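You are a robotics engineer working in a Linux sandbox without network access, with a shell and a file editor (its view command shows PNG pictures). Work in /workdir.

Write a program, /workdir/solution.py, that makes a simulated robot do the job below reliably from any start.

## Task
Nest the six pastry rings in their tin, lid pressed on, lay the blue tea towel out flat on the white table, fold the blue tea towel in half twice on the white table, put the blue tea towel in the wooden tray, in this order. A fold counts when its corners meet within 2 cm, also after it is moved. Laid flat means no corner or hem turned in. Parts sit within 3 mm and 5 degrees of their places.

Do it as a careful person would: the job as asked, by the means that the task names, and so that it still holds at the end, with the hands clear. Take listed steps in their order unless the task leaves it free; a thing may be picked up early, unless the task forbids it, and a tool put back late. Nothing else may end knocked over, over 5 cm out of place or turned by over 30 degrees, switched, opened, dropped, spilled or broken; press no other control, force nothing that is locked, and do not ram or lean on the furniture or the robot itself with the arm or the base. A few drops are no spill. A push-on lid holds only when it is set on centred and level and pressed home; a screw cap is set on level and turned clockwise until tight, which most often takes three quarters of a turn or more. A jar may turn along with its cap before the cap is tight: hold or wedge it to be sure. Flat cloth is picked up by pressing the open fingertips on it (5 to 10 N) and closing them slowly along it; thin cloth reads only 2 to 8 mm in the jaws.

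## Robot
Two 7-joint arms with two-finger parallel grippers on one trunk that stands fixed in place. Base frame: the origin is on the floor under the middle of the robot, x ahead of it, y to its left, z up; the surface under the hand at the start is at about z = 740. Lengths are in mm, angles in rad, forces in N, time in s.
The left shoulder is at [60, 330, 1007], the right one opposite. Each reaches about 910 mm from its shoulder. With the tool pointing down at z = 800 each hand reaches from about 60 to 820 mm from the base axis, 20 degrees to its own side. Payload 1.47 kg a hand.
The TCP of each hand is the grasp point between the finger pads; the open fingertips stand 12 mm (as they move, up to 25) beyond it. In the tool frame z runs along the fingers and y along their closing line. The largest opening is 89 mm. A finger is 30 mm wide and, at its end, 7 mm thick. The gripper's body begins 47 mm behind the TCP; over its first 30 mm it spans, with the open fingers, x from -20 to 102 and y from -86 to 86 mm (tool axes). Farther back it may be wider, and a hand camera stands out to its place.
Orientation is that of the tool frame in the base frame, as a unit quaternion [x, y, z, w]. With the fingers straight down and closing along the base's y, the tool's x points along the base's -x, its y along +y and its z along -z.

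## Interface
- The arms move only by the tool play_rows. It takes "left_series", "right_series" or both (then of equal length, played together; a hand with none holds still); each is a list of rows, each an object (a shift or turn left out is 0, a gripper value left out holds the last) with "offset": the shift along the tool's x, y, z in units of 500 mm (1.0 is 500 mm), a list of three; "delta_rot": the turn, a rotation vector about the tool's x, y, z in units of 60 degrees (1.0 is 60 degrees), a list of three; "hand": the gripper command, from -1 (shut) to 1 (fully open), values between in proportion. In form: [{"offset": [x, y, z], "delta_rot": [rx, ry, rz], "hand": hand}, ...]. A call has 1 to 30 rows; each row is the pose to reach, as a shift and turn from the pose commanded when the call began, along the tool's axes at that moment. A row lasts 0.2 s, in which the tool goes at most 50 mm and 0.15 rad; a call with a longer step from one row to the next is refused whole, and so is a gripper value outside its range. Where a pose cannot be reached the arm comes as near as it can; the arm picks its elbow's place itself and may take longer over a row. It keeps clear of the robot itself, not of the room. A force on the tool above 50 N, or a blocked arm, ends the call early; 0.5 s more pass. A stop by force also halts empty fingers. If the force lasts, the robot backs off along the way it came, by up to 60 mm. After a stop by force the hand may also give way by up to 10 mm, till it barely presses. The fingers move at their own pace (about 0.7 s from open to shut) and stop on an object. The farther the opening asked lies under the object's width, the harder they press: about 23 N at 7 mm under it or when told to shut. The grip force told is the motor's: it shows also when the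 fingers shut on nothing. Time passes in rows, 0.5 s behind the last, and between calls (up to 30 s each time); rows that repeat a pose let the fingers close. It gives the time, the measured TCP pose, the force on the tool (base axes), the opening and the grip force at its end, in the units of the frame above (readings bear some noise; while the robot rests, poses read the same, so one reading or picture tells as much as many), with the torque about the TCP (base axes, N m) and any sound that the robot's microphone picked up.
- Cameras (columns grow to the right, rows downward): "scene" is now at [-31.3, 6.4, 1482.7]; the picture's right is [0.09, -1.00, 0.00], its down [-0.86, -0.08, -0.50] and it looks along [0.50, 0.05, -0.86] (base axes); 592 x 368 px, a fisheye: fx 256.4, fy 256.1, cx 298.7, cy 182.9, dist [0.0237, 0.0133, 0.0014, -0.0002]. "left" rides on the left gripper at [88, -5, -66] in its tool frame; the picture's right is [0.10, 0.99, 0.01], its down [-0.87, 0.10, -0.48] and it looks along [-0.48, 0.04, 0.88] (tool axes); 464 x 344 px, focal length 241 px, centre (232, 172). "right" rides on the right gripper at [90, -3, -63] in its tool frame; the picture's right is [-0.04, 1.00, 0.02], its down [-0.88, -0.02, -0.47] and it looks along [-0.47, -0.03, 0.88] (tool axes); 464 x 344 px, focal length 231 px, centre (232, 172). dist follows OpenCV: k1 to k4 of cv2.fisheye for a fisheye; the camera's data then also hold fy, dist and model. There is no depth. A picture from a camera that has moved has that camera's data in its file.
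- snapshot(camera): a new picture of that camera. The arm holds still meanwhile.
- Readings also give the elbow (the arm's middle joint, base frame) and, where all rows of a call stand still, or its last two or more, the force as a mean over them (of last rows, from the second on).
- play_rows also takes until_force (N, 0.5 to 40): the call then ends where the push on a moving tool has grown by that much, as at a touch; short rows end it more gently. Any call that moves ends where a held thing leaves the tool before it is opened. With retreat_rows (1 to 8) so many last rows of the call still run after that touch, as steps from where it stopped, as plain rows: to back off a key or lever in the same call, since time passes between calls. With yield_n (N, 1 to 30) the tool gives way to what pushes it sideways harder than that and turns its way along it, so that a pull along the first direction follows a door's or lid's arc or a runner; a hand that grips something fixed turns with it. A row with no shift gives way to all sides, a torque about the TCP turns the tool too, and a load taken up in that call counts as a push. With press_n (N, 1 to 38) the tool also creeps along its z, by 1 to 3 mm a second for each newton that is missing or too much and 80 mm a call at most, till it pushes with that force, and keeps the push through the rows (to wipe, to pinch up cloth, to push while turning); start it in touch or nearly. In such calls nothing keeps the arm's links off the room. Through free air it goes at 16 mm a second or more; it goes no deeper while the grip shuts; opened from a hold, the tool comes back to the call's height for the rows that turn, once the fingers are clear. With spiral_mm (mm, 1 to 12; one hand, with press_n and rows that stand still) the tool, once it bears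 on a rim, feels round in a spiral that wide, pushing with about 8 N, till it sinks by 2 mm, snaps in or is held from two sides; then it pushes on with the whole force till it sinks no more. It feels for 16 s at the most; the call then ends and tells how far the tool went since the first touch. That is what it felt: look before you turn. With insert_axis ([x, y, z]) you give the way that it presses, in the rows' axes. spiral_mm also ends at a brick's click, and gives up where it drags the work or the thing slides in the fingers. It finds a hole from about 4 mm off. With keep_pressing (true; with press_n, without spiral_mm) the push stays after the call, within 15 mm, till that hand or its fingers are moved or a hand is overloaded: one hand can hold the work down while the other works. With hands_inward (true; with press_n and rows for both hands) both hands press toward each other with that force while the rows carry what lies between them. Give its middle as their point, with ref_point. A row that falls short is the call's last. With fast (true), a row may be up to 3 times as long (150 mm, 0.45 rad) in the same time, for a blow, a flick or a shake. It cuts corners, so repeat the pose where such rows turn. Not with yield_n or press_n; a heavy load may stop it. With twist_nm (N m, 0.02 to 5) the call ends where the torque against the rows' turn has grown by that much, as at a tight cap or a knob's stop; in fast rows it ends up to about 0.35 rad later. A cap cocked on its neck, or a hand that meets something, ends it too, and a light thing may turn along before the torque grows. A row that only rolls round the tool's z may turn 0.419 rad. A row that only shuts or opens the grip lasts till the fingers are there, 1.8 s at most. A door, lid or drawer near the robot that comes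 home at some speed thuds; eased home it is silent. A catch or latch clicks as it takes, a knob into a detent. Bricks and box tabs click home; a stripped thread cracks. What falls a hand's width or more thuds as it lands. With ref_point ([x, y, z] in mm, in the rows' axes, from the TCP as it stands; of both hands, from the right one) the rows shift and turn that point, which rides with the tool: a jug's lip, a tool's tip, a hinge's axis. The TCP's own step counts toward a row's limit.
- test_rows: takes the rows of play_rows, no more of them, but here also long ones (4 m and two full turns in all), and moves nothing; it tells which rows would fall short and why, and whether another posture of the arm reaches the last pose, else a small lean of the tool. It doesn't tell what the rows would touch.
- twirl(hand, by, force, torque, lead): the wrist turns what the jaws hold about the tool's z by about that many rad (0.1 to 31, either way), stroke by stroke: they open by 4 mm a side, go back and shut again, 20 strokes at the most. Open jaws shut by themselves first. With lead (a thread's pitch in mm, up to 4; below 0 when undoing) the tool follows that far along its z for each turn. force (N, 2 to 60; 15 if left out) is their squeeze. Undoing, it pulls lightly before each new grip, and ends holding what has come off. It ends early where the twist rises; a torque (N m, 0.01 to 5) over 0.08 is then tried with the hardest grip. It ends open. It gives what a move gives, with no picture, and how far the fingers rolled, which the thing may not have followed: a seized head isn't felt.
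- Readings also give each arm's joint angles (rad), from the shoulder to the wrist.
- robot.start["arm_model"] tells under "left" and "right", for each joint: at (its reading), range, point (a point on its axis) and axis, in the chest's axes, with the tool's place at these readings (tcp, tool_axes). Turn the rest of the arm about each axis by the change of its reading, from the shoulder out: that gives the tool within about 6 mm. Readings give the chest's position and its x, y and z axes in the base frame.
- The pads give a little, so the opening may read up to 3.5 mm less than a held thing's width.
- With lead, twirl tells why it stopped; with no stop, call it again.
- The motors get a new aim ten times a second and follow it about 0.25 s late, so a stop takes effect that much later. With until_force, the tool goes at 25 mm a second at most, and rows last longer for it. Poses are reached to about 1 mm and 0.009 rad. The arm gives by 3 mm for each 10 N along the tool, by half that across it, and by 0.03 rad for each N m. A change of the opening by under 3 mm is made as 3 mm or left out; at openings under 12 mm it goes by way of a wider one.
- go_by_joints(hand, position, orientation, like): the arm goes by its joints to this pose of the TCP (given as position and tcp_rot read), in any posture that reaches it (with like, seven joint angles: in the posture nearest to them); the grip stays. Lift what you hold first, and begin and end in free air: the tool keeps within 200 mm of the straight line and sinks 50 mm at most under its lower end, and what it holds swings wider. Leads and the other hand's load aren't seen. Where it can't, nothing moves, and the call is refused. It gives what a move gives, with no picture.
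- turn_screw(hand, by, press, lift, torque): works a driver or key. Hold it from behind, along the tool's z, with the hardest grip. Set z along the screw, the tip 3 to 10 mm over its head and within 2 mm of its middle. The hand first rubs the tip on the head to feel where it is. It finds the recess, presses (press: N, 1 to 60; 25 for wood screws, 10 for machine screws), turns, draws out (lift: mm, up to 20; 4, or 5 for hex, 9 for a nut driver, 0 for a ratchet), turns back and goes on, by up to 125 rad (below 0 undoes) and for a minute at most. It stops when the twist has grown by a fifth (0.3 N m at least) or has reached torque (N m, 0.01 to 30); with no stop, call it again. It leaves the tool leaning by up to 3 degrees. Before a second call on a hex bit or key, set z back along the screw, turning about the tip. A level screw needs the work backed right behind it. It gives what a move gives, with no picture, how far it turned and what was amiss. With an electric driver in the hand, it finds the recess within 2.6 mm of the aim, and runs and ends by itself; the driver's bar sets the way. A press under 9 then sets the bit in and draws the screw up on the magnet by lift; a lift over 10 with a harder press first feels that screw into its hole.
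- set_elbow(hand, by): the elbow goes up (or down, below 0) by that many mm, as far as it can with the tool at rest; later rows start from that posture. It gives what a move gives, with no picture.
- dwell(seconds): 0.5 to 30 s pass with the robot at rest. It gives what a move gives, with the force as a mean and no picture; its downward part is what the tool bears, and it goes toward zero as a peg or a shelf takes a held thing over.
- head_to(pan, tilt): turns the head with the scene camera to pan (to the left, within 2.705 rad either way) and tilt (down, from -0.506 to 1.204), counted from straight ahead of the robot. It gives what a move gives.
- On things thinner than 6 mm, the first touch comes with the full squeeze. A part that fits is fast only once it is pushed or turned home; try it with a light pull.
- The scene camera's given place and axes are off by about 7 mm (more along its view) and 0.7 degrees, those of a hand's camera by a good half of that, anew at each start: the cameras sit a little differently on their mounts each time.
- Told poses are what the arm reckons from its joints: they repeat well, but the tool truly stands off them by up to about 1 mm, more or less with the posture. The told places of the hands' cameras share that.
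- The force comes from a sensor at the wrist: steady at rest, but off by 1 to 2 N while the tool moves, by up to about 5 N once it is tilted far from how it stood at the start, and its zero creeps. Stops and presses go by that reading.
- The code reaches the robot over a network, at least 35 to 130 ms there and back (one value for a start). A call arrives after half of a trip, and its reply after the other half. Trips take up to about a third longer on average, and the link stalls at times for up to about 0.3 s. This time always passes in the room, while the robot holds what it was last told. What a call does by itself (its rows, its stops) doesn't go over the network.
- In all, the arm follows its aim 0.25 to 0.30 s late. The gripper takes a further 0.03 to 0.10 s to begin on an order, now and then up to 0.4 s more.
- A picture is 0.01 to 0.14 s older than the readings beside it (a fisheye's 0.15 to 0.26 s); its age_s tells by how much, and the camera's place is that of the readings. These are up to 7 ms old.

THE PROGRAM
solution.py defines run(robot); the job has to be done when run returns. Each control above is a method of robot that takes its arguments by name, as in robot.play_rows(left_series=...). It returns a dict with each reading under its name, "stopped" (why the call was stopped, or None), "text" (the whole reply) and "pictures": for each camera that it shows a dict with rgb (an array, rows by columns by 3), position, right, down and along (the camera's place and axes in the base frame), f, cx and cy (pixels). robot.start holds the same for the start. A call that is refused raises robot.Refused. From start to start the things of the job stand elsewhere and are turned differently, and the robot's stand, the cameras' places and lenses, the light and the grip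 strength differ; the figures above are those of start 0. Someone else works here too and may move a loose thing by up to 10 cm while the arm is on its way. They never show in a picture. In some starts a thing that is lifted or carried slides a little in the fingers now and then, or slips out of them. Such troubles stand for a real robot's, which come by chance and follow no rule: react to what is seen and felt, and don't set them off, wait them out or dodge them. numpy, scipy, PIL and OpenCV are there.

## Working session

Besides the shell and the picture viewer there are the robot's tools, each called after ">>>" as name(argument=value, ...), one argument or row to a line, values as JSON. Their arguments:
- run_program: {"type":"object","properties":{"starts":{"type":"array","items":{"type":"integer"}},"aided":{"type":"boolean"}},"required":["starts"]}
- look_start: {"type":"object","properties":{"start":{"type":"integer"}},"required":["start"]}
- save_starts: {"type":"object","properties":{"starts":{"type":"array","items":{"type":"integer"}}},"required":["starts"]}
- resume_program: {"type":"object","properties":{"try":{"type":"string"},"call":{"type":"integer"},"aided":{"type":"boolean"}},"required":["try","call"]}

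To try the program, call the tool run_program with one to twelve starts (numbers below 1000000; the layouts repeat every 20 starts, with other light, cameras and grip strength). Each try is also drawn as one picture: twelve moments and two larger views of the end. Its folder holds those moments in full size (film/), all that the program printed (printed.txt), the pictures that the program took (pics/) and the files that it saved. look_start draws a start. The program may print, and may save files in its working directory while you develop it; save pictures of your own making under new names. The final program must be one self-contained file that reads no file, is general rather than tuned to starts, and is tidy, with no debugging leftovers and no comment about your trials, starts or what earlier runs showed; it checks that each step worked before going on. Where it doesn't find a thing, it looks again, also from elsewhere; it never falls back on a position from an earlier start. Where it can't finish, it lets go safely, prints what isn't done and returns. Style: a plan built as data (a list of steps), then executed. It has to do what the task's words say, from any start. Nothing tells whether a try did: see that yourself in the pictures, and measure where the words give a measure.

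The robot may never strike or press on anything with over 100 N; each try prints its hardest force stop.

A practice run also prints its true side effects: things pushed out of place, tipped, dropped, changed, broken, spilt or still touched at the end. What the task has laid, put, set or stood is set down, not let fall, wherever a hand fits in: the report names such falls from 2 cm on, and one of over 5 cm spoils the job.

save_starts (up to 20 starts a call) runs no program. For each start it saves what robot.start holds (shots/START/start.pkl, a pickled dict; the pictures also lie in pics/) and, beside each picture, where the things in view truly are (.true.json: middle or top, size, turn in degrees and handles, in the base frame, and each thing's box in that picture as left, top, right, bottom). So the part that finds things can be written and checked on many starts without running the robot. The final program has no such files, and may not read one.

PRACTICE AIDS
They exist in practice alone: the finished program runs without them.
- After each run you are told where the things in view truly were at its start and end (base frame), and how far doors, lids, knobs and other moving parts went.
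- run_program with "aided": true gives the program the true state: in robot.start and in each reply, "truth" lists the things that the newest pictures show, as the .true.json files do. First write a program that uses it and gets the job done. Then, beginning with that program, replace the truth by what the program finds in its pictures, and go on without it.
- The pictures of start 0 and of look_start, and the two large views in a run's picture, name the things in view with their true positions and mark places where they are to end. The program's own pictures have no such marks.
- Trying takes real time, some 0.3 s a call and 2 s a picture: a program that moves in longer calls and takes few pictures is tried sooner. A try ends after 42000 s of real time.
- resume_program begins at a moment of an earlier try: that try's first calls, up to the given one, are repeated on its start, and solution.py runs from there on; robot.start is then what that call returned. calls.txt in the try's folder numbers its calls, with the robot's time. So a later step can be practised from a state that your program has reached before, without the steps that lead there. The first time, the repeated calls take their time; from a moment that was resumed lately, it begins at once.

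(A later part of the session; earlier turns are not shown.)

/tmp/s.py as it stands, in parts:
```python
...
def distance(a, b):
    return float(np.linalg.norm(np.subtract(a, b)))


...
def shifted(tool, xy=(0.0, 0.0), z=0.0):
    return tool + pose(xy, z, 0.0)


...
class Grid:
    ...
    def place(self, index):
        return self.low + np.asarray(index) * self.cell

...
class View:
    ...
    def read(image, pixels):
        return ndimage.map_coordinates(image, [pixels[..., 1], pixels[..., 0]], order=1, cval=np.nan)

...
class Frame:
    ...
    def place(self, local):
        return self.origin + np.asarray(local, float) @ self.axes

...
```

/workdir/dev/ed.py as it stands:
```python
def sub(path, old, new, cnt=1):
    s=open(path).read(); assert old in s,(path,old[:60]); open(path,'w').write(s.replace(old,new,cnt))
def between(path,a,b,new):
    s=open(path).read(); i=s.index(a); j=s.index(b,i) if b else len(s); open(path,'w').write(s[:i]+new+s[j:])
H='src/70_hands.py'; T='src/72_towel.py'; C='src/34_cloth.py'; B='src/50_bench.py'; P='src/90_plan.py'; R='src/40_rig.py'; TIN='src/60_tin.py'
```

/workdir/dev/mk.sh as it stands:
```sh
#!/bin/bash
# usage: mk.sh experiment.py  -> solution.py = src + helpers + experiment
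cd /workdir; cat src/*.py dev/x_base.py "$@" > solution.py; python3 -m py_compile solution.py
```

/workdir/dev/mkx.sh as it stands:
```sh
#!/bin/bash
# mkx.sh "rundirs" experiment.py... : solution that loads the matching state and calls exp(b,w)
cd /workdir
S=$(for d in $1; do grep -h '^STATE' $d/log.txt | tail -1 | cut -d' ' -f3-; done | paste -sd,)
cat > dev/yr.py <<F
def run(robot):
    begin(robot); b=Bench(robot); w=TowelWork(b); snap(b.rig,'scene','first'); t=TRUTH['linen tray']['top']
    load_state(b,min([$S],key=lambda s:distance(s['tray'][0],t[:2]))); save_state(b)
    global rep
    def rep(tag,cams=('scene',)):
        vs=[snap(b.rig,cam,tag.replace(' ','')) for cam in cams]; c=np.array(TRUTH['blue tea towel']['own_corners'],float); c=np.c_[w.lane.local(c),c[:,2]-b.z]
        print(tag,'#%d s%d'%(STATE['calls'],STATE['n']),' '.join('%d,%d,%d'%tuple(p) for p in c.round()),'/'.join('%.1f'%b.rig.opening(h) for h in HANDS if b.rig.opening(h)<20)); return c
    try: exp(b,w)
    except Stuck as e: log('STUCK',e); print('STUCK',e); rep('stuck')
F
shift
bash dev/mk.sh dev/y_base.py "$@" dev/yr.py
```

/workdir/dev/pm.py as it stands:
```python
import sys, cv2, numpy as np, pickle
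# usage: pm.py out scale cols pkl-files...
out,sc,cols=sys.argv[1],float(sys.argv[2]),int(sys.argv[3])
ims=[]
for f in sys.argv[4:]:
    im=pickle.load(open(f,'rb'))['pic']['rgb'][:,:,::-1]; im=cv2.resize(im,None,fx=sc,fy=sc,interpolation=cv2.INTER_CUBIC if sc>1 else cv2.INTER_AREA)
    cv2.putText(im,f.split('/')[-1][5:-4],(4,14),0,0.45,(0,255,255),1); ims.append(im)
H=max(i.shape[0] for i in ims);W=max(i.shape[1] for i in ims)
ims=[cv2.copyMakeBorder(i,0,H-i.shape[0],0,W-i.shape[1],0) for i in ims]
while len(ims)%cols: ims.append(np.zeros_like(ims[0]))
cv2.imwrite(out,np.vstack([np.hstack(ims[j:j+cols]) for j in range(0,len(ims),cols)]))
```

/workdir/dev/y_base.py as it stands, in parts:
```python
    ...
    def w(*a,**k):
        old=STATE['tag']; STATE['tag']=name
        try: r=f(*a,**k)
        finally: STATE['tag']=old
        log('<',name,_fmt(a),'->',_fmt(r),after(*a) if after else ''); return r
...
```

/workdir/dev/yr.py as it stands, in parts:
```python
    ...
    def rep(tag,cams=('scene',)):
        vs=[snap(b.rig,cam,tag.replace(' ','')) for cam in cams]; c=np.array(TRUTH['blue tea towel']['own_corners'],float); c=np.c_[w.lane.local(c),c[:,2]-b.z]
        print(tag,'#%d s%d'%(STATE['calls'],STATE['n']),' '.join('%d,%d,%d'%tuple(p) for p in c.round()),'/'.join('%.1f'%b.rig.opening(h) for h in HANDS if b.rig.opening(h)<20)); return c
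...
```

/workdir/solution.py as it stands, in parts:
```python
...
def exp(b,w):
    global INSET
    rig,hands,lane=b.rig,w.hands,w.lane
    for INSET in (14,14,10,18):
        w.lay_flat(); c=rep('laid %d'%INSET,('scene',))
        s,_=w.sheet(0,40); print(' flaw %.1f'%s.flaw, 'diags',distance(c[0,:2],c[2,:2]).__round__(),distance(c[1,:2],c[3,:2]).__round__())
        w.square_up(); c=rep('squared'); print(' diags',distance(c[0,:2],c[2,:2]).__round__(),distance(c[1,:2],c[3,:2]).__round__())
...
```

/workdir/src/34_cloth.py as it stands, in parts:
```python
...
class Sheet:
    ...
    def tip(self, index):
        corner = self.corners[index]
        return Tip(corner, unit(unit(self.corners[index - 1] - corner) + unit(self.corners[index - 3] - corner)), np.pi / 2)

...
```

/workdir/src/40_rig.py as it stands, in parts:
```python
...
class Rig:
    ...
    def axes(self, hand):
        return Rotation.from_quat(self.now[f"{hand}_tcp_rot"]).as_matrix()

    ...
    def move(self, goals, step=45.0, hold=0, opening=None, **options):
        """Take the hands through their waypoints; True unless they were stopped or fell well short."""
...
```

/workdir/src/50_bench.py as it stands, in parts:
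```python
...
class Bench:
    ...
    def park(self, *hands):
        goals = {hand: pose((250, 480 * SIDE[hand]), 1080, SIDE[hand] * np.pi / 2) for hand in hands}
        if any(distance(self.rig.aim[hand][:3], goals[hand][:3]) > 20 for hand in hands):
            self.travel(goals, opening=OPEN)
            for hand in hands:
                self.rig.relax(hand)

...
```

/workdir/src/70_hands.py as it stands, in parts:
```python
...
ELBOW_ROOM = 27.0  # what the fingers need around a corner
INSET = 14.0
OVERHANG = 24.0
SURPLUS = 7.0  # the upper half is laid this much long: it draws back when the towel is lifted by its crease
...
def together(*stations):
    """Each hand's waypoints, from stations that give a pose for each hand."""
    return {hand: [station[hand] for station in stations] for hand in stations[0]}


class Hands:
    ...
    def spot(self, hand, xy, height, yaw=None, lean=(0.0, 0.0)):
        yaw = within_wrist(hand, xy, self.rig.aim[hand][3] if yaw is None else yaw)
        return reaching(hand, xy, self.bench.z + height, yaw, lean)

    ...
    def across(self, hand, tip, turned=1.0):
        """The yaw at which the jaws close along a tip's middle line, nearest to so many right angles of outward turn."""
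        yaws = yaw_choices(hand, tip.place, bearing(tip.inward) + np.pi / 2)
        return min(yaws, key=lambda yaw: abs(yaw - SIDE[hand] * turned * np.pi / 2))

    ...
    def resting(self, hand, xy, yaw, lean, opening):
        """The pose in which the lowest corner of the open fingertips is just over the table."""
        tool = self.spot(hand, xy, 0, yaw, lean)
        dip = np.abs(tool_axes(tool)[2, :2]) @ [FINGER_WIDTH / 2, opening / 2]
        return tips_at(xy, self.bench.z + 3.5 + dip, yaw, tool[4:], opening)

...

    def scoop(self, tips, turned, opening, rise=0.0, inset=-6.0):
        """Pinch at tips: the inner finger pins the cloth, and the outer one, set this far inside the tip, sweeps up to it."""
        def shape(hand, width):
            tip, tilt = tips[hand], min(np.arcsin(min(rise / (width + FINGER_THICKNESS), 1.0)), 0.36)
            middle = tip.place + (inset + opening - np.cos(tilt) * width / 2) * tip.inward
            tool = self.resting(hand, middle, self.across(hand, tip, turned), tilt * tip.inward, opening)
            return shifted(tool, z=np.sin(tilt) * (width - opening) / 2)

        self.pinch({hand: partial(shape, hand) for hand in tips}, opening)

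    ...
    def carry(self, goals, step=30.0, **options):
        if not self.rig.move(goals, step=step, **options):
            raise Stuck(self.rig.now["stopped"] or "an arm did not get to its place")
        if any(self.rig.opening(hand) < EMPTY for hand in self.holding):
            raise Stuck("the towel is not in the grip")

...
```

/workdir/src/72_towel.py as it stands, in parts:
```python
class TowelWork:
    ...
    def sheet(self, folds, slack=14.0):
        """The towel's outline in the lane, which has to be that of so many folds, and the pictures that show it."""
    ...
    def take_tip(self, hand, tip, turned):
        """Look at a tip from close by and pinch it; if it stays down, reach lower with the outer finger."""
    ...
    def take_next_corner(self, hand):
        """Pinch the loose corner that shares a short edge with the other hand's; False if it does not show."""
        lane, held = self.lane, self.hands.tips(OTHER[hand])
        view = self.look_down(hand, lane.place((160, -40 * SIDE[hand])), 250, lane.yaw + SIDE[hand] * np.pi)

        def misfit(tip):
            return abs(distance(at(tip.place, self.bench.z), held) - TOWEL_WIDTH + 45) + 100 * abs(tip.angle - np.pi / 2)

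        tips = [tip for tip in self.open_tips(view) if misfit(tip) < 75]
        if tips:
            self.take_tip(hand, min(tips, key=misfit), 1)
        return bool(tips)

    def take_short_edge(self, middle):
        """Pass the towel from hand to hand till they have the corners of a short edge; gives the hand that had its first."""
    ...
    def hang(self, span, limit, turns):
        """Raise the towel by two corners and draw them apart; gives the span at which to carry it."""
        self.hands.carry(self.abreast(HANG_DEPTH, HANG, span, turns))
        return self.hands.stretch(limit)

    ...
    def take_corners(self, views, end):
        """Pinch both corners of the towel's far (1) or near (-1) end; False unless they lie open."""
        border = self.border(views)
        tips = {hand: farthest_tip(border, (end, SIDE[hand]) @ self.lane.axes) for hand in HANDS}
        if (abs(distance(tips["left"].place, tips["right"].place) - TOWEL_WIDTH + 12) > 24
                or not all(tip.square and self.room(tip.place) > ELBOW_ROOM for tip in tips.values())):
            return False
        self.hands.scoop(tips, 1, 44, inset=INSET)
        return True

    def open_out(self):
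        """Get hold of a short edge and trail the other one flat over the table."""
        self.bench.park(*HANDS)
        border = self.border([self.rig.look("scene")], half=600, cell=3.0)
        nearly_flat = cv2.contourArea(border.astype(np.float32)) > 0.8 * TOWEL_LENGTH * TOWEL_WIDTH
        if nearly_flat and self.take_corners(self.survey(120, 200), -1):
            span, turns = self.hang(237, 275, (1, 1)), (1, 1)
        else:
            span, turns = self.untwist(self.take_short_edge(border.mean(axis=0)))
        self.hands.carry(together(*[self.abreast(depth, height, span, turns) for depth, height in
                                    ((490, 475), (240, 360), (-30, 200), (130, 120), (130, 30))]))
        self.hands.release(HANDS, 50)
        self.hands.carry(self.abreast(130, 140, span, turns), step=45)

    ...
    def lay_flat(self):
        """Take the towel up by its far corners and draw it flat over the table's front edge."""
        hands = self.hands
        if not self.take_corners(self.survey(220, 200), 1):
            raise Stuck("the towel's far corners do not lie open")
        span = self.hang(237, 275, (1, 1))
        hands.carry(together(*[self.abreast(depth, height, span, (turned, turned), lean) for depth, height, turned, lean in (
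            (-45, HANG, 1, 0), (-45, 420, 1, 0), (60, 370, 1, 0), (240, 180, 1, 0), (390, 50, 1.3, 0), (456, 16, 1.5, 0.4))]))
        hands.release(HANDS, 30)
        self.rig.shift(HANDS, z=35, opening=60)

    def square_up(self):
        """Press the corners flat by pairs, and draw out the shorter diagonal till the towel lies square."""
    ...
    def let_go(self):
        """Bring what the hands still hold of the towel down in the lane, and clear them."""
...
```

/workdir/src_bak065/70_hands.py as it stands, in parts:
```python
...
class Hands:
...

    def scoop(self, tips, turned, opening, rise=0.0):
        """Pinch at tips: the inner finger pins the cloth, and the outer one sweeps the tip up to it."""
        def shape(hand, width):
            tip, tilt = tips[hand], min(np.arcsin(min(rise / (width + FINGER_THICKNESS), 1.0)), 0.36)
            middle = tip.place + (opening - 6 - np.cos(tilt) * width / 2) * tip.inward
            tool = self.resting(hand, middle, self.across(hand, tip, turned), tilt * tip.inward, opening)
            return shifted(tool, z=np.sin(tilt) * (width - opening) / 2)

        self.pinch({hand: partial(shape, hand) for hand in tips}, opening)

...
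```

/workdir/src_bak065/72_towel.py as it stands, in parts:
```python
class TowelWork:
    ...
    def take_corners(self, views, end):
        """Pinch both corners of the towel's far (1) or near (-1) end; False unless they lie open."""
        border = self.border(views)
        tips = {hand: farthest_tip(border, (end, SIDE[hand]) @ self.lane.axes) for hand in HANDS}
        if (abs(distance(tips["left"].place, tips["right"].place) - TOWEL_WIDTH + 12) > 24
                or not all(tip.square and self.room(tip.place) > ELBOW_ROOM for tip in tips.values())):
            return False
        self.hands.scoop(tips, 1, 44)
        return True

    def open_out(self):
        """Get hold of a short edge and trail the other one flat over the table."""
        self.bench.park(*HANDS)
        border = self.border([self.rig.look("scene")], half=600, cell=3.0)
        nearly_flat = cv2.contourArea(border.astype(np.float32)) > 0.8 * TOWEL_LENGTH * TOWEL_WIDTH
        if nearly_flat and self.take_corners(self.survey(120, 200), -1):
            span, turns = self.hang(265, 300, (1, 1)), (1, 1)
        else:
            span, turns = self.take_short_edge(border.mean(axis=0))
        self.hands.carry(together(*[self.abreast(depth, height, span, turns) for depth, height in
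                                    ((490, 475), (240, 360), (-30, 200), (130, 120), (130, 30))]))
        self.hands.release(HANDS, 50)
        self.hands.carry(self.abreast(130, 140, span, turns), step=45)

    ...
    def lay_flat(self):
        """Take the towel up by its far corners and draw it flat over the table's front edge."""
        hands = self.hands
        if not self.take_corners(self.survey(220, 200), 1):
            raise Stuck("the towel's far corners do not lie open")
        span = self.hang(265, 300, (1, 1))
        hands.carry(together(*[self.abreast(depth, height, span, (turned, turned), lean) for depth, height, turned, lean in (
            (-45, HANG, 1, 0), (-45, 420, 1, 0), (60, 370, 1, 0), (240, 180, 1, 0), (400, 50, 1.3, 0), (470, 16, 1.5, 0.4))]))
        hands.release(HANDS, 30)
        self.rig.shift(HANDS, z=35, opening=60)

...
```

View /workdir/view/a.png

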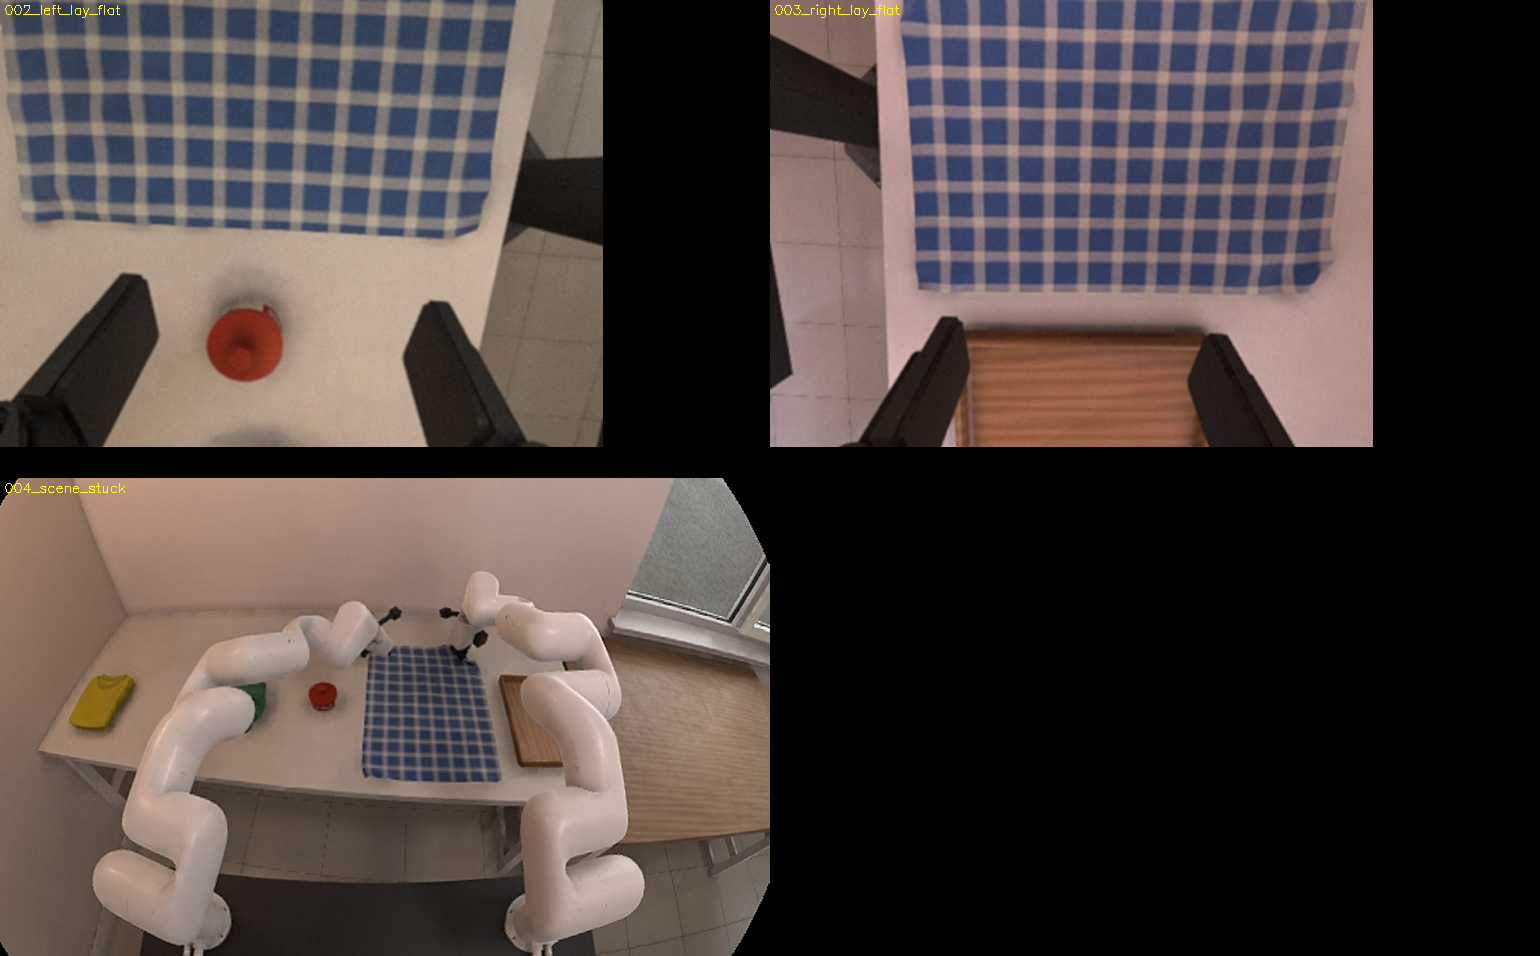

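```bash
cd /workdir && python3 dev/lg.py runs/065_start45 | cut -c1-170 | head -24; cat > dev/z20.py <<'E'
def exp(b,w):
    global INSET
    rig,hands,lane=b.rig,w.hands,w.lane
    def dg(c): return 'diags %d %d'%(distance(c[0,:2],c[2,:2]),distance(c[1,:2],c[3,:2]))
    for INSET in (14,10,18):
      try:
        w.open_out(); rep('opened')
        w.lay_flat(); c=rep('laid %d'%INSET,('scene',))
        s,_=w.sheet(0,40); print(' flaw %.1f'%s.flaw, dg(c))
        w.square_up(); c=rep('squared'); print(' ',dg(c))
      except Stuck as e: print(e); rep('stuck'); w.let_go()
E
bash dev/mkx.sh runs/065_start45 dev/z20.py
```

```text
== runs/065_start45
s50 STEP lay the towel out flat call 197 min 7
s53 scoop {R:(128,-97 to-5 a1.07)},0,52) (88.80,2.30)
s56 scoop {L:(93,73 to-102 a0.54)},2,52) (2.10,2.10)
s56 take_lowest_corner L) -> 559 
s56 stretch 480) -> 480.54 (2.10,2.10)
s56 lay_loose_corners 559,(L)) T 314,162,43 140,68,1 359,-264,127 191,-130,1 open 0.5
s58 scoop {L:(190,-132 to3 a1.66)},1,52) (2.80,2.10)
s58 take_next_corner L) 
s58 stretch 265) -> 236.91 (2.80,2.30)
s60 hanging_width (.) -> 179.88 
s60 stretch 265) -> 264.22 (2.80,2.30)
s62 hanging_width (.) -> 258.06 
s64 scoop {L:(285,176 to-139 a1.61),R:(281,-146 to131 a1.63)},1,44) (1.60,2.30)
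s64 take_corners .),1) -> True T 251,154,30 250,-122,18 65,-134,14 105,136,2 open 0.5
s64 stretch 300) -> 286.91 (1.60,2.30)
s67 T lay_flat 492,156,10 495,-156,0 45,-195,10 29,126,0 open 0.99 top 750.0 sides [311,452,321,464]
s69 fit_sheet 41,-195 506,-166 493,157 28,137 sides[465,323,465,332] flaw14.6) T 492,156,10 495,-156,0 45,-195,10 29,126,0 open 0.99
s69 press {L:(493,156 to-137 a1.57),R:(40,-195 to43 a1.57)}) (0,0)
s69 press {L:(28,137 to-47 a1.57),R:(505,-166 to133 a1.57)}) (0,0)
s71 fit_sheet 46,-196 511,-169 496,160 26,135 sides[466,329,469,331] flaw8.6) T 500,159,5 500,-156,0 48,-200,7 28,129,0 open 1.0
s71 square_up (.) T 500,159,5 500,-156,0 48,-200,7 28,129,0 open 1.0
s73 fit_sheet 45,-196 512,-170 496,160 27,135 sides[467,330,468,331] flaw9.3) T 500,159,5 500,-156,0 48,-200,7 28,129,0 open 1.0
s73 STEP fold the towel in half call 277 min 19
```

>>> resume_program(
  try="065_start45",
  call=260,
  aided=true,
)

```text
start 45: the program ran to its end; ended at 806 s after 152 calls; force stops 0; side effects: none; picture: runs/072_start45/film.png
truly, at the start (base frame, mm): smallest pastry ring middle [494.0, -46.0, 745.0], turned -124.0 degrees; very small pastry ring middle [404.0, -17.0, 745.0], turned 89.0 degrees; small pastry ring middle [413.0, -287.0, 745.0], turned -68.0 degrees; medium pastry ring middle [441.0, -185.0, 745.0], turned -72.0 degrees; large pastry ring middle [603.0, 31.0, 745.0], turned 87.0 degrees; largest pastry ring middle [478.0, -303.0, 745.0], turned -103.0 degrees; tin lid middle [455.0, 276.0, 744.0], turned -19.0 degrees; blue tea towel middle [604.0, -164.0, 755.0], its own corners [[694.0, -71.0, 731.0], [698.0, -166.0, 731.0], [481.0, -225.0, 731.0], [682.0, -138.0, 763.0]], 18% lying open; white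 table top [734.0, 210.0, 730.0], turned -94.0 degrees; linen tray top [579.0, -485.0, 736.0], turned -92.0 degrees; wooden tray middle [579.0, -485.0, 745.0], turned -92.0 degrees; ring tin middle [637.0, 119.0, 749.0], turned -105.0 degrees; green t-shirt middle [639.0, 398.0, 759.0], its own corners (two of the hem, then the upper outer ends) [[686.0, 336.0, 732.0], [601.0, 380.0, 731.0], [707.0, 452.0, 731.0], [687.0, 411.0, 767.0]], the middle of its top edge [678.0, 420.0, 759.0], 22% lying open
truly, at the end (base frame, mm): tin lid middle [641.0, 121.0, 774.0], turned -20.0 degrees; blue tea towel middle [506.0, -145.0, 735.0], its own corners [[620.0, -323.0, 731.0], [648.0, -15.0, 734.0], [556.0, 22.0, 736.0], [512.0, -281.0, 732.0]], 51% lying open; white table top [734.0, 210.0, 730.0], turned -94.0 degrees; linen tray top [579.0, -485.0, 736.0], turned -92.0 degrees
opened #17 s5 288,185,5 298,-140,0 93,-141,6 100,113,2 
stopped in row 6 (left hand): the held thing left the tool; the commanded pose is now the measured one
stuck #28 s8 471,159,0 468,-147,6 27,-206,3 4,113,0 0.0/2.3
an arm did not get to its place
stuck #67 s19 265,94,0 269,40,1 245,-94,376 249,-93,102 2.1
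opened #143 s34 280,-197,0 286,130,20 177,153,5 155,-152,1 
the towel is not in the grip
stuck #150 s37 273,-186,0 250,107,6 182,153,7 162,-153,1 2.3/0.0
```

```bash
cd /workdir; python3 dev/lg.py runs/072_start45 | cut -c1-190; grep -n -E "^  #(2[0-8]|6[0-7]|14[5-9]) " runs/072_start45/log.txt | cut -c1-330
```

```text
== runs/072_start45
s4 scoop {L:(31,133 to-47 a1.70),R:(38,-198 to43 a1.49)},1,44) (2.30,2.10)
s4 take_corners .),-1) -> True T 493,156,8 495,-158,0 74,-176,16 61,100,6 open 0.95
s4 stretch 275) -> 242.54 (2.30,2.10)
s7 scoop {L:(288,185 to-137 a1.55),R:(295,-138 to135 a1.60)},1,44) (1.60,2.30)
s7 take_corners .),1) -> True T 283,150,5 255,-106,0 98,-141,4 107,113,2 open 0.49
s7 stretch 275) -> 274.91 (0.70,2.30)
     #27 play 6 t=516 real 7.6 stopped in row 6 (left hand): the held thing left the tool; th ('l', [812.4, -12.5, 768.6], [0.0, -0.5, -0.5], 0.0) ('r', [794.5, -287.9, 771.4], [0.1, 0.1, -0
s11 take_corners .),-1) -> False T 471,159,0 488,-168,0 27,-206,3 3,112,0 open 1.0
s13 scoop {R:(24,-207 to46 a1.60)},0,52,0) (88.30,2.10)
s16 scoop {L:(160,69 to-94 a2.47)},2,52,0) (2.30,2.10)
s16 take_lowest_corner L) -> 518 
s16 stretch 480) -> 465.84 (2.30,2.10)
s17 open_tips .) -> ((194,-105 to5 a1.81)) 
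s17 lay_loose_corners 518) -> R T 261,121,0 306,105,0 355,-252,133 197,-104,0 open 0.44
s18 open_tips .) -> ((185,-82 to-13 a2.29)) 
s18 take_next_corner L) -> False 
   #65 right (row 12: the arm would meet the other arm; short by 24.0 mm and 0.017 rad)
   #66 right (row 1: the arm would meet the other arm; short by 24.0 mm and 0.017 rad)
s22 scoop {L:(161,66 to-71 a2.32)},0,52,0) (2.80,88.80)
s25 scoop {R:(175,-64 to61 a1.69)},2,52,0) (2.80,2.30)
s25 take_lowest_corner R) -> 420 
s28 scoop {L:(155,66 to-104 a1.25)},2,52,0) (2.30,2.30)
s28 take_lowest_corner L) -> 456 
s28 stretch 441) -> 412.99 (2.30,2.30)
s29 open_tips .) -> ((207,-109 to17 a2.93),(230,-186 to13 a2.49),(169,134 to-36 a1.98)) 
s29 lay_loose_corners 456) -> L T 285,-274,9 318,-165,1 339,193,140 137,139,13 open 0.56
s30 open_tips .) -> ((125,133 to-27 a1.67)) 
s31 scoop {R:(128,124 to-23 a1.87)},1,52,0) (2.30,2.30)
s31 take_next_corner R) -> True 
s31 stretch 265) -> 234.31 (2.10,2.30)
s32 hanging_width (.) -> 250.47 
s32 stretch 265) -> 266.19 (2.30,2.30)
s33 hanging_width (.) -> 307.41 
s33 untwist L) -> (266.19,(3,1.20)) 
33:  #20 snap 7 right
34:  #21 play 11  t=496 real 4.5    ('l', [638.9, 20.6, 758.2], [-0.1, -0.4, -0.5], 44.4) ('r', [620.8, -250.7, 758.4], [0.2, 0.3, 0.0], 43.7)
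35:  #22 play 14 {'press_n': 7} t=500 real 11.9    ('l', [626.3, 6.6, 756.5], [1.9, 1.2, 7.2], 1.6) ('r', [608.9, -236.7, 756.3], [1.6, -1.3, 6.5], 2.3)
36:  #23 play 1  t=500 real 4.5    ('l', [619.0, 6.9, 773.9], [0.5, 0.0, 0.3], 1.6) ('r', [601.9, -234.8, 774.1], [0.1, 0.1, 0.2], 2.3)
40:  #24 play 16  t=505 real 15.2    ('l', [544.7, -6.6, 1238.4], [0.2, -0.1, -0.6], 0.7) ('r', [530.3, -247.2, 1238.9], [0.1, 0.2, 0.0], 2.3)
42:  #25 play 7 {'until_force': 1.3} t=507 real 7.9    ('l', [546.1, 11.9, 1238.7], [0.3, -1.3, -0.6], 0.7) ('r', [529.8, -266.3, 1239.7], [0.3, 0.9, -0.1], 2.3)
46:  #26 play 30  t=514 real 25.0    ('l', [735.1, -5.8, 821.3], [0.4, -0.8, -0.9], 0.7) ('r', [722.4, -283.2, 824.8], [0.2, 0.1, -0.4], 2.3)
47:  #27 play 6  t=516 real 7.6 stopped in row 6 (left hand): the held thing left the tool; th   ('l', [812.4, -12.5, 768.6], [0.0, -0.5, -0.5], 0.0) ('r', [794.5, -287.9, 771.4], [0.1, 0.1, -0.2], 2.3)
48:  #28 snap 8 scene
89:  #60 play 5  t=593 real 8.0    ('l', [700.3, -10.8, 794.6], [0.0, -0.1, -0.1], 2.3)
90:  #61 play 1  t=594 real 5.2    ('l', [700.6, -11.5, 794.0], [0.3, -0.5, -0.4], 49.7)
91:  #62 play 4  t=596 real 6.1    ('l', [698.6, -10.9, 934.9], [0.1, -0.5, -0.3], 49.9)
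94:  #63 play 7  t=598 real 8.1    ('l', [547.4, -168.9, 1003.9], [-0.2, -0.3, -0.4], 88.8)
95:  #64 snap 18 left
99:  #65 play 21  t=601 real 11.7  REACH bow: [129.0, -322.0, 1297.0]
102:  #66 play 10  t=603 real 6.2  REACH bow: [126.1, -322.1, 1297.2]
105:  #67 snap 19 scene
213:  #145 snap 35 left
214:  #146 snap 36 right
215:  #147 play 11  t=794 real 6.9    ('l', [631.3, -31.5, 758.1], [0.3, -0.3, -0.2], 44.4) ('r', [600.6, -301.6, 758.9], [0.1, 0.2, -0.3], 44.4)
216:  #148 play 14 {'press_n': 7} t=798 real 17.1    ('l', [616.3, -44.8, 756.4], [1.5, 1.3, 6.9], 2.3) ('r', [589.4, -285.2, 756.1], [1.6, -1.2, 6.2], 0.0)
217:  #149 play 1  t=799 real 7.4    ('l', [609.6, -46.2, 771.3], [0.0, -0.3, -0.1], 2.3) ('r', [584.3, -282.2, 774.9], [0.1, 0.1, -0.1], 0.0)
```

```bash
cd /workdir && for i in 16 17 18; do echo "--- z$i"; cat dev/z$i.py; done; for r in 067 068 069 070; do echo "-- $r"; cat runs/${r}_start45/printed.txt; done; grep -n -B1 -A3 -E "^  #(6[0-6]) " runs/072_start45/log.txt | grep -E "clearance|row" | cut -c1-200
```

```text
--- z16
def exp(b,w):
    rig,hands,lane,tray=b.rig,w.hands,w.lane,b.tray
    c=w.sheet(2)[0].corners; b.park('left')
    start=Frame(c.mean(0),bearing([-1,1,1,-1]@c)); goal=Frame(tray.place((0,115+82+45)),tray.yaw-np.pi/2)
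    def pr(f,h=5): return {'right':shifted(hands.resting('right',f.origin,f.yaw-np.pi/2,(0,0),80),z=h)}
    hands.carry(together(pr(start,60),pr(start)),opening=80)
    rig.move(together(*map(pr,(start,start,start,goal))),step=12,press_n=3); rig.shift(['right'],z=60)
    hands.carry({'left':hands.spot('left',lane.place((330,0)),130,0.3*np.pi,(-0.55,-0.85))},step=45); rep('slid',('left',))
    tip=Tip(goal.place((82,0)),-goal.axes[0],np.pi)
    hands.scoop({'right':tip},2,56,4.0); rep('scooped',('left',))
    def over(y,height,lean=0.0):
        return hands.spot("right", tray.place((0,y)), TRAY_FLOOR + height, tray.yaw - np.pi, -lean * tray.axes[1])
    for p in ((180,85,0.2),(130,90,0.2),(80,85,0.2),(30,70,0.2),(-15,50,0.3),(-45,18,0.4)):
        hands.carry({"right": over(*p)},step=15); rep('trail',('left',))
    hands.release(['right'],30)
    rig.shift(['right'],z=35,opening=60); rep('up',('right','left'))
    b.park('left')
    b.travel({"right": reaching("right", tray.place((0, 30)), b.z + 230, tray.yaw - np.pi / 2)},opening=OPEN); rep('end',('right',))
--- z17
def exp(b,w):
    rig,hands,lane,tray=b.rig,w.hands,w.lane,b.tray
    c=w.sheet(2)[0].corners; b.park('left')
    w.slide(c,Frame(tray.place((0,242)),tray.yaw-np.pi/2),{'right':0},80)
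    near,far=w.folded_at(242).corners[:2]; tray=b.tray
    hands.carry({'left':hands.spot('left',lane.place((330,0)),130,0.3*np.pi,(-0.55,-0.85))},step=45); rep('slid',('left',))
    tip=Tip((near + far) / 2, heading(bearing(far - near) + np.pi / 2), np.pi)
    hands.scoop({'right':tip},2,OP,RISE); rep('scooped',('left',))
    def over(y,height,lean=0.0):
        return hands.spot("right", tray.place((0,y)), TRAY_FLOOR + height, tray.yaw - np.pi, -lean * tray.axes[1])
    for p in PATH:
        hands.carry({"right": over(*p)},step=15); rep('trail',('left',))
    hands.release(['right'],30)
    rig.shift(['right'],z=35,opening=60); b.park('left')
    print(w.folded_at(0,6).sides.round()); rep('end',('right',))
--- z18
def exp(b,w):
    for f in (w.square_up,w.fold,w.fold_again,w.put_away,w.check_put_away):
        f(); rep(f.__name__,('right',))
-- 067
STUCK the robot refused: row 1 steps farther than a row can; nothing moved
stuck #6 s4 492,156,10 495,-156,0 45,-195,10 29,126,0 
-- 068
STUCK an arm did not get to its place
stuck #7 s4 492,156,10 495,-156,0 45,-195,10 29,126,0 
-- 069
before #8 s4 492,156,10 495,-156,0 45,-195,10 29,126,0 0.0
p24_22 #10 s5 492,156,10 495,-156,0 45,-195,10 29,126,0 0.0
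p32_10 #12 s6 492,156,10 495,-156,0 45,-195,10 29,126,0 0.0
p40_0 #14 s7 492,156,10 495,-156,0 45,-195,10 29,126,0 0.0
p30_0 #16 s8 492,156,10 492,-153,0 45,-195,10 29,126,0 0.0
p18_0 #18 s9 494,157,7 491,-154,0 45,-195,9 29,126,0 0.0
pressed #20 s10 496,158,5 493,-151,0 50,-199,9 32,123,0 0.0
up #22 s11 497,158,5 490,-150,0 50,-199,10 32,123,0 0.0
-- 070
start L 8 z0 R 4 z10
(24, 44) 2.3/1.6 released L 10 z0 R 3 z8 pressed L 0 z0 R 0 z6
(16, 44) 2.3/2.1 released L 16 z0 R 7 z4 pressed L 3 z0 R 3 z4
STUCK the towel is not in the grip
stuck #42 s12 471,155,5 484,-170,0 21,-188,8 36,99,12 2.3/0.0
98-  ! clearance -75 slack 6
100-right hand out of reach, approached as far as the arm can: row 12 (row 12: the arm would meet the other arm; short by 24.0 mm and 0.017 rad)
103-right hand out of reach, approached as far as the arm can: row 1 (row 1: the arm would meet the other arm; short by 24.0 mm and 0.017 rad)
```

```bash
cd /workdir && python3 - <<'E'
exec(open('dev/ed.py').read())
sub(H,'''    def scoop(self, tips, turned, opening, rise=0.0, inset=-6.0):
        """Pinch at tips: the inner finger pins the cloth, and the outer one, set this far inside the tip, sweeps up to it."""''','''    def scoop(self, tips, turned, opening, rise=0.0):
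        """Pinch at tips: the inner finger pins the cloth, and the outer one sweeps the tip up to it."""''')
sub(H,"(inset + opening - np.cos(tilt) * width / 2)","(opening - 6 - np.cos(tilt) * width / 2)")
sub(T,"self.hands.scoop(tips, 1, 44, inset=INSET)","self.hands.scoop(tips, 1, 44)")
sub(T,"self.hang(237, 275, (1, 1)), (1, 1)","self.hang(265, 300, (1, 1)), (1, 1)")
sub(T,"span = self.hang(237, 275, (1, 1))","span = self.hang(265, 300, (1, 1))")
sub(T,"(390, 50, 1.3, 0), (456, 16, 1.5, 0.4)","(400, 50, 1.3, 0), (470, 16, 1.5, 0.4)")
sub(H,"INSET = 14.0\n","")
sub(T,'''            self.take_tip(hand, min(tips, key=misfit), 1)
        return bool(tips)''','''            self.take_tip(hand, min(tips, key=misfit), 1)
        else:
            self.bench.park(hand)
        return bool(tips)''')
E
cat > dev/z21.py <<'E'
def exp(b,w):
    rig,hands,lane=b.rig,w.hands,w.lane
    def dg(c): return 'diags %d %d'%(distance(c[0,:2],c[2,:2]),distance(c[1,:2],c[3,:2]))
    s,_=w.sheet(0,30); print(dg(rep('start')))
    tips={'right':s.tip(1)}
    def pads(inset,height=0.0):
        return {hand: shifted(hands.resting(hand, tip.place + inset * tip.inward, hands.across(hand, tip), (0.0, 0.0), 0), z=height) for hand, tip in tips.items()}
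    hands.carry({'left':hands.spot('left',lane.place((400,30)),110,0.3*np.pi,(0.3,-0.8))})
    hands.carry(together(pads(48,55),pads(48,1)),step=25,opening=0)
    rig.move(together(*[pads(48)]*6,pads(60)),step=4,press_n=4.5); print(dg(rep('in12',('left',))))
    rig.move(together(*[pads(60)]*2,pads(72)),step=4,press_n=4.5); print(dg(rep('in24',('left',))))
    hands.carry(together(pads(72,22),pads(40,22),pads(40,1)),step=10); print(dg(rep('lifted',('left',))))
    rig.move(together(*[pads(40)]*6,pads(14)),step=4,press_n=6); print(dg(rep('out',('left',))))
    hands.carry(pads(14,60)); print(dg(rep('up',('left',))))
    s,_=w.sheet(0,30); print(s.flaw)
E
bash dev/mkx.sh runs/065_start45 dev/z21.py; python3 dev/pm.py view/a.png 1.3 2 runs/072_start45/snap_01[78]*
```

```text
(no output)
```

>>> resume_program(
  try="065_start45",
  call=260,
  aided=true,
)

```text
start 45: the program ran to its end; ended at 479 s after 20 calls; force stops 0; side effects: none; picture: runs/073_start45/film.png
truly, at the start (base frame, mm): smallest pastry ring middle [494.0, -46.0, 745.0], turned -124.0 degrees; very small pastry ring middle [404.0, -17.0, 745.0], turned 89.0 degrees; small pastry ring middle [413.0, -287.0, 745.0], turned -68.0 degrees; medium pastry ring middle [441.0, -185.0, 745.0], turned -72.0 degrees; large pastry ring middle [603.0, 31.0, 745.0], turned 87.0 degrees; largest pastry ring middle [478.0, -303.0, 745.0], turned -103.0 degrees; tin lid middle [455.0, 276.0, 744.0], turned -19.0 degrees; blue tea towel middle [604.0, -164.0, 755.0], its own corners [[694.0, -71.0, 731.0], [698.0, -166.0, 731.0], [481.0, -225.0, 731.0], [682.0, -138.0, 763.0]], 18% lying open; white table top [734.0, 210.0, 730.0], turned -94.0 degrees; linen tray top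 [579.0, -485.0, 736.0], turned -92.0 degrees; wooden tray middle [579.0, -485.0, 745.0], turned -92.0 degrees; ring tin middle [637.0, 119.0, 749.0], turned -105.0 degrees; green t-shirt middle [639.0, 398.0, 759.0], its own corners (two of the hem, then the upper outer ends) [[686.0, 336.0, 732.0], [601.0, 380.0, 731.0], [707.0, 452.0, 731.0], [687.0, 411.0, 767.0]], the middle of its top edge [678.0, 420.0, 759.0], 22% lying open
truly, at the end (base frame, mm): tin lid middle [641.0, 121.0, 774.0], turned -20.0 degrees; blue tea towel middle [637.0, -162.0, 731.0], its own corners [[877.0, -4.0, 735.0], [865.0, -332.0, 731.0], [397.0, -318.0, 741.0], [407.0, 4.0, 731.0]], 100% lying open; white table top [734.0, 210.0, 730.0], turned -94.0 degrees; linen tray top [579.0, -485.0, 736.0], turned -92.0 degrees; ring tin middle [641.0, 121.0, 749.0], turned -106.0 degrees; wooden tray middle [579.0, -485.0, 745.0], turned -92.0 degrees
start #5 s4 492,156,10 495,-156,0 45,-195,10 29,126,0 
diags 569 543
in12 #9 s5 492,156,10 495,-156,0 45,-195,9 29,126,0 0.0
diags 569 543
in24 #11 s6 492,156,10 481,-157,0 45,-195,9 29,126,0 0.0
diags 569 532
lifted #13 s7 492,156,10 498,-163,0 45,-195,9 29,126,0 0.0
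diags 569 550
out #15 s8 503,153,4 517,-174,0 50,-199,9 34,123,0 0.0
diags 573 567
up #17 s9 504,152,4 518,-176,0 50,-199,10 35,123,0 0.0
diags 573 568
13.360437370338664
```

View /workdir/view/a.png

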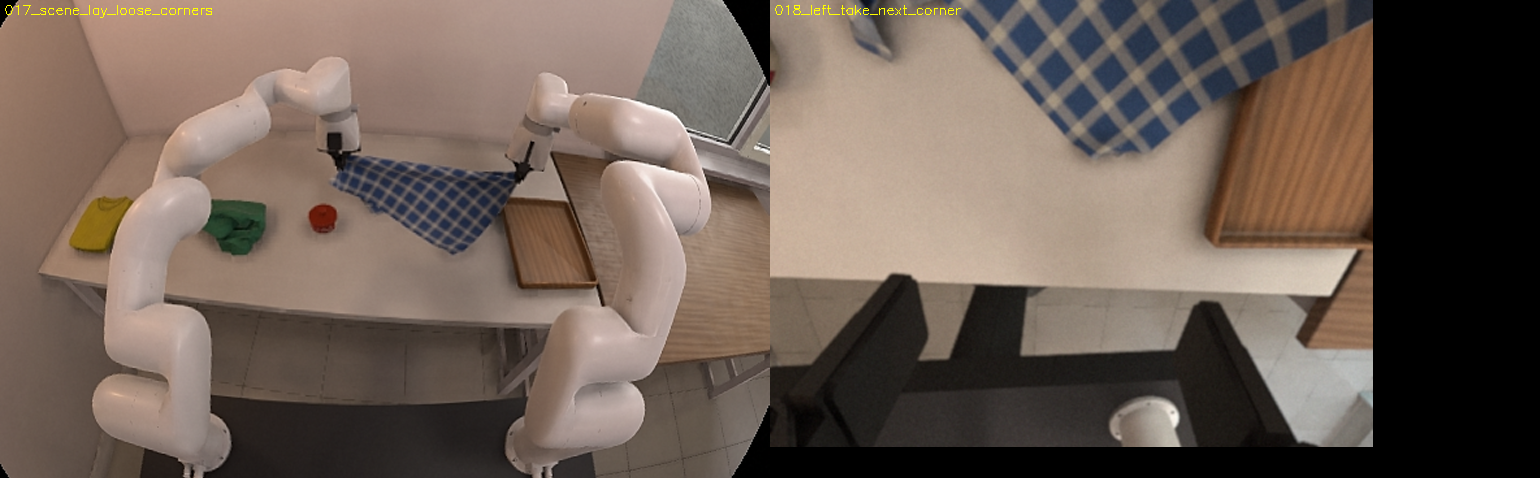

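```bash
cd /workdir && python3 dev/pm.py view/a.png 1.0 3 runs/073_start45/snap_00[56789]* runs/073_start45/snap_011*; grep -E "play" runs/073_start45/log.txt | cut -c1-220
```

```text
  #2 play 10  t=456 real 2.0    ('l', [642.6, -3.0, 1013.5], [0.6, -0.4, -0.7], 88.3) ('r', [621.0, -269.4, 1011.5], [0.1, 0.2, -0.3], 88.8)
  #6 play 8  t=460 real 1.8    ('l', [757.9, -99.7, 856.5], [-0.1, -0.3, -0.6], 88.3)
  #7 play 15  t=463 real 3.3    ('r', [816.1, -286.4, 761.1], [0.0, 0.1, -0.1], 0.0)
  #8 play 9 {'press_n': 4.5} t=466 real 6.4    ('r', [811.9, -278.4, 757.7], [1.0, -0.7, 4.6], 0.0)
  #10 play 6 {'press_n': 4.5} t=468 real 5.4    ('r', [800.2, -268.6, 757.4], [0.6, -0.6, 3.8], 0.0)
  #12 play 10  t=471 real 5.5    ('r', [820.3, -291.3, 757.5], [0.2, -0.1, 3.7], 0.0)
  #14 play 13 {'press_n': 6} t=474 real 9.2    ('r', [836.4, -309.2, 757.7], [-1.7, 2.2, 4.7], 0.0)
  #16 play 3  t=476 real 2.7    ('r', [836.4, -312.2, 816.3], [0.2, 0.3, 0.1], 0.0)
  #18 play 9  t=478 real 1.8    ('l', [642.6, -3.3, 1013.4], [-0.3, -0.2, -0.4], 88.3) ('r', [620.1, -269.1, 1012.3], [0.3, -0.2, 0.0], 88.8)
```

View /workdir/view/a.png

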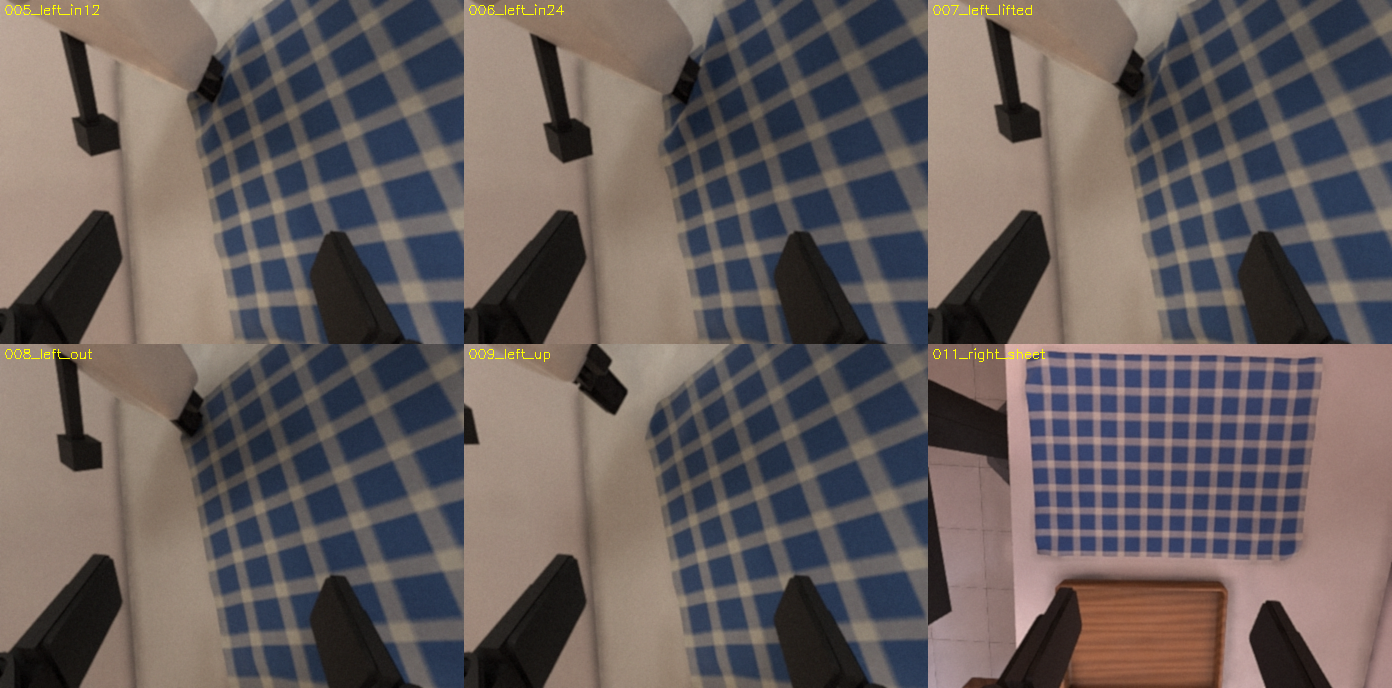

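```bash
cd /workdir && cat > dev/z22.py <<'E'
def exp(b,w):
    rig,hands,lane=b.rig,w.hands,w.lane
    def dg(c): return 'diags %d %d far %d'%(distance(c[0,:2],c[2,:2]),distance(c[1,:2],c[3,:2]),distance(c[0,:2],c[1,:2]))
    s,_=w.sheet(0,30); print(dg(rep('start')))
    tips={'right':s.tip(0),'left':s.tip(3)}
    def pads(back,height=0.0):
        return {hand: shifted(hands.resting(hand, tip.place + 30 * tip.inward-back*lane.axes[0], hands.across(hand, tip), (0.0, 0.0), 0), z=height) for hand, tip in tips.items()}
    hands.carry(together(pads(0,55),pads(0,1)),step=25,opening=0)
    rig.move(together(*[pads(0)]*6,pads(10)),step=4,press_n=5); print(dg(rep('b10')))
    for k in (20,30):
        rig.move(together(pads(k-10),pads(k)),step=4,press_n=5); print(dg(rep('b%d'%k)))
    hands.carry(pads(30,60)); print(dg(rep('up')))
    w.square_up(); print(dg(rep('squared')))
E
bash dev/mkx.sh runs/065_start45 dev/z22.py
```

```text
(no output)
```

>>> resume_program(
  try="065_start45",
  call=260,
  aided=true,
)

```text
start 45: the program ran to its end; ended at 497 s after 29 calls; force stops 0; side effects: none; picture: runs/074_start45/film.png
truly, at the start (base frame, mm): smallest pastry ring middle [494.0, -46.0, 745.0], turned -124.0 degrees; very small pastry ring middle [404.0, -17.0, 745.0], turned 89.0 degrees; small pastry ring middle [413.0, -287.0, 745.0], turned -68.0 degrees; medium pastry ring middle [441.0, -185.0, 745.0], turned -72.0 degrees; large pastry ring middle [603.0, 31.0, 745.0], turned 87.0 degrees; largest pastry ring middle [478.0, -303.0, 745.0], turned -103.0 degrees; tin lid middle [455.0, 276.0, 744.0], turned -19.0 degrees; blue tea towel middle [604.0, -164.0, 755.0], its own corners [[694.0, -71.0, 731.0], [698.0,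 -166.0, 731.0], [481.0, -225.0, 731.0], [682.0, -138.0, 763.0]], 18% lying open; white table top [734.0, 210.0, 730.0], turned -94.0 degrees; linen tray top [579.0, -485.0, 736.0], turned -92.0 degrees; wooden tray middle [579.0, -485.0, 745.0], turned -92.0 degrees; ring tin middle [637.0, 119.0, 749.0], turned -105.0 degrees; green t-shirt middle [639.0, 398.0, 759.0], its own corners (two of the hem, then the upper outer ends) [[686.0, 336.0, 732.0], [601.0, 380.0, 731.0], [707.0, 452.0, 731.0], [687.0, 411.0, 767.0]], the middle of its top edge [678.0, 420.0, 759.0], 22% lying open
truly, at the end (base frame, mm): tin lid middle [641.0, 121.0, 774.0], turned -20.0 degrees; blue tea towel middle [603.0, -157.0, 731.0], its own corners [[846.0, 0.0, 735.0], [833.0, -329.0, 731.0], [363.0, -316.0, 738.0], [372.0, 14.0, 731.0]], 100% lying open; white table top [734.0, 210.0, 730.0], turned -94.0 degrees; linen tray top [579.0, -485.0, 736.0], turned -92.0 degrees; ring tin middle [641.0, 121.0, 749.0], turned -106.0 degrees; wooden tray middle [579.0, -485.0, 745.0], turned -92.0 degrees
start #5 s4 492,156,10 495,-156,0 45,-195,10 29,126,0 
diags 569 543 far 311
b10 #8 s5 492,156,5 495,-161,0 38,-196,9 21,129,0 0.0/0.0
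diags 574 555 far 316
b20 #10 s6 478,155,5 492,-170,0 24,-197,9 7,128,0 0.0/0.0
diags 574 569 far 325
b30 #12 s7 468,154,5 481,-171,0 14,-197,9 -2,127,0 0.0/0.0
diags 574 567 far 325
up #14 s8 468,154,5 480,-171,0 13,-196,10 -2,126,0 0.0/0.0
diags 574 566 far 325
squared #29 s13 473,153,4 485,-176,0 16,-199,7 -1,130,0 
diags 577 574 far 329
```

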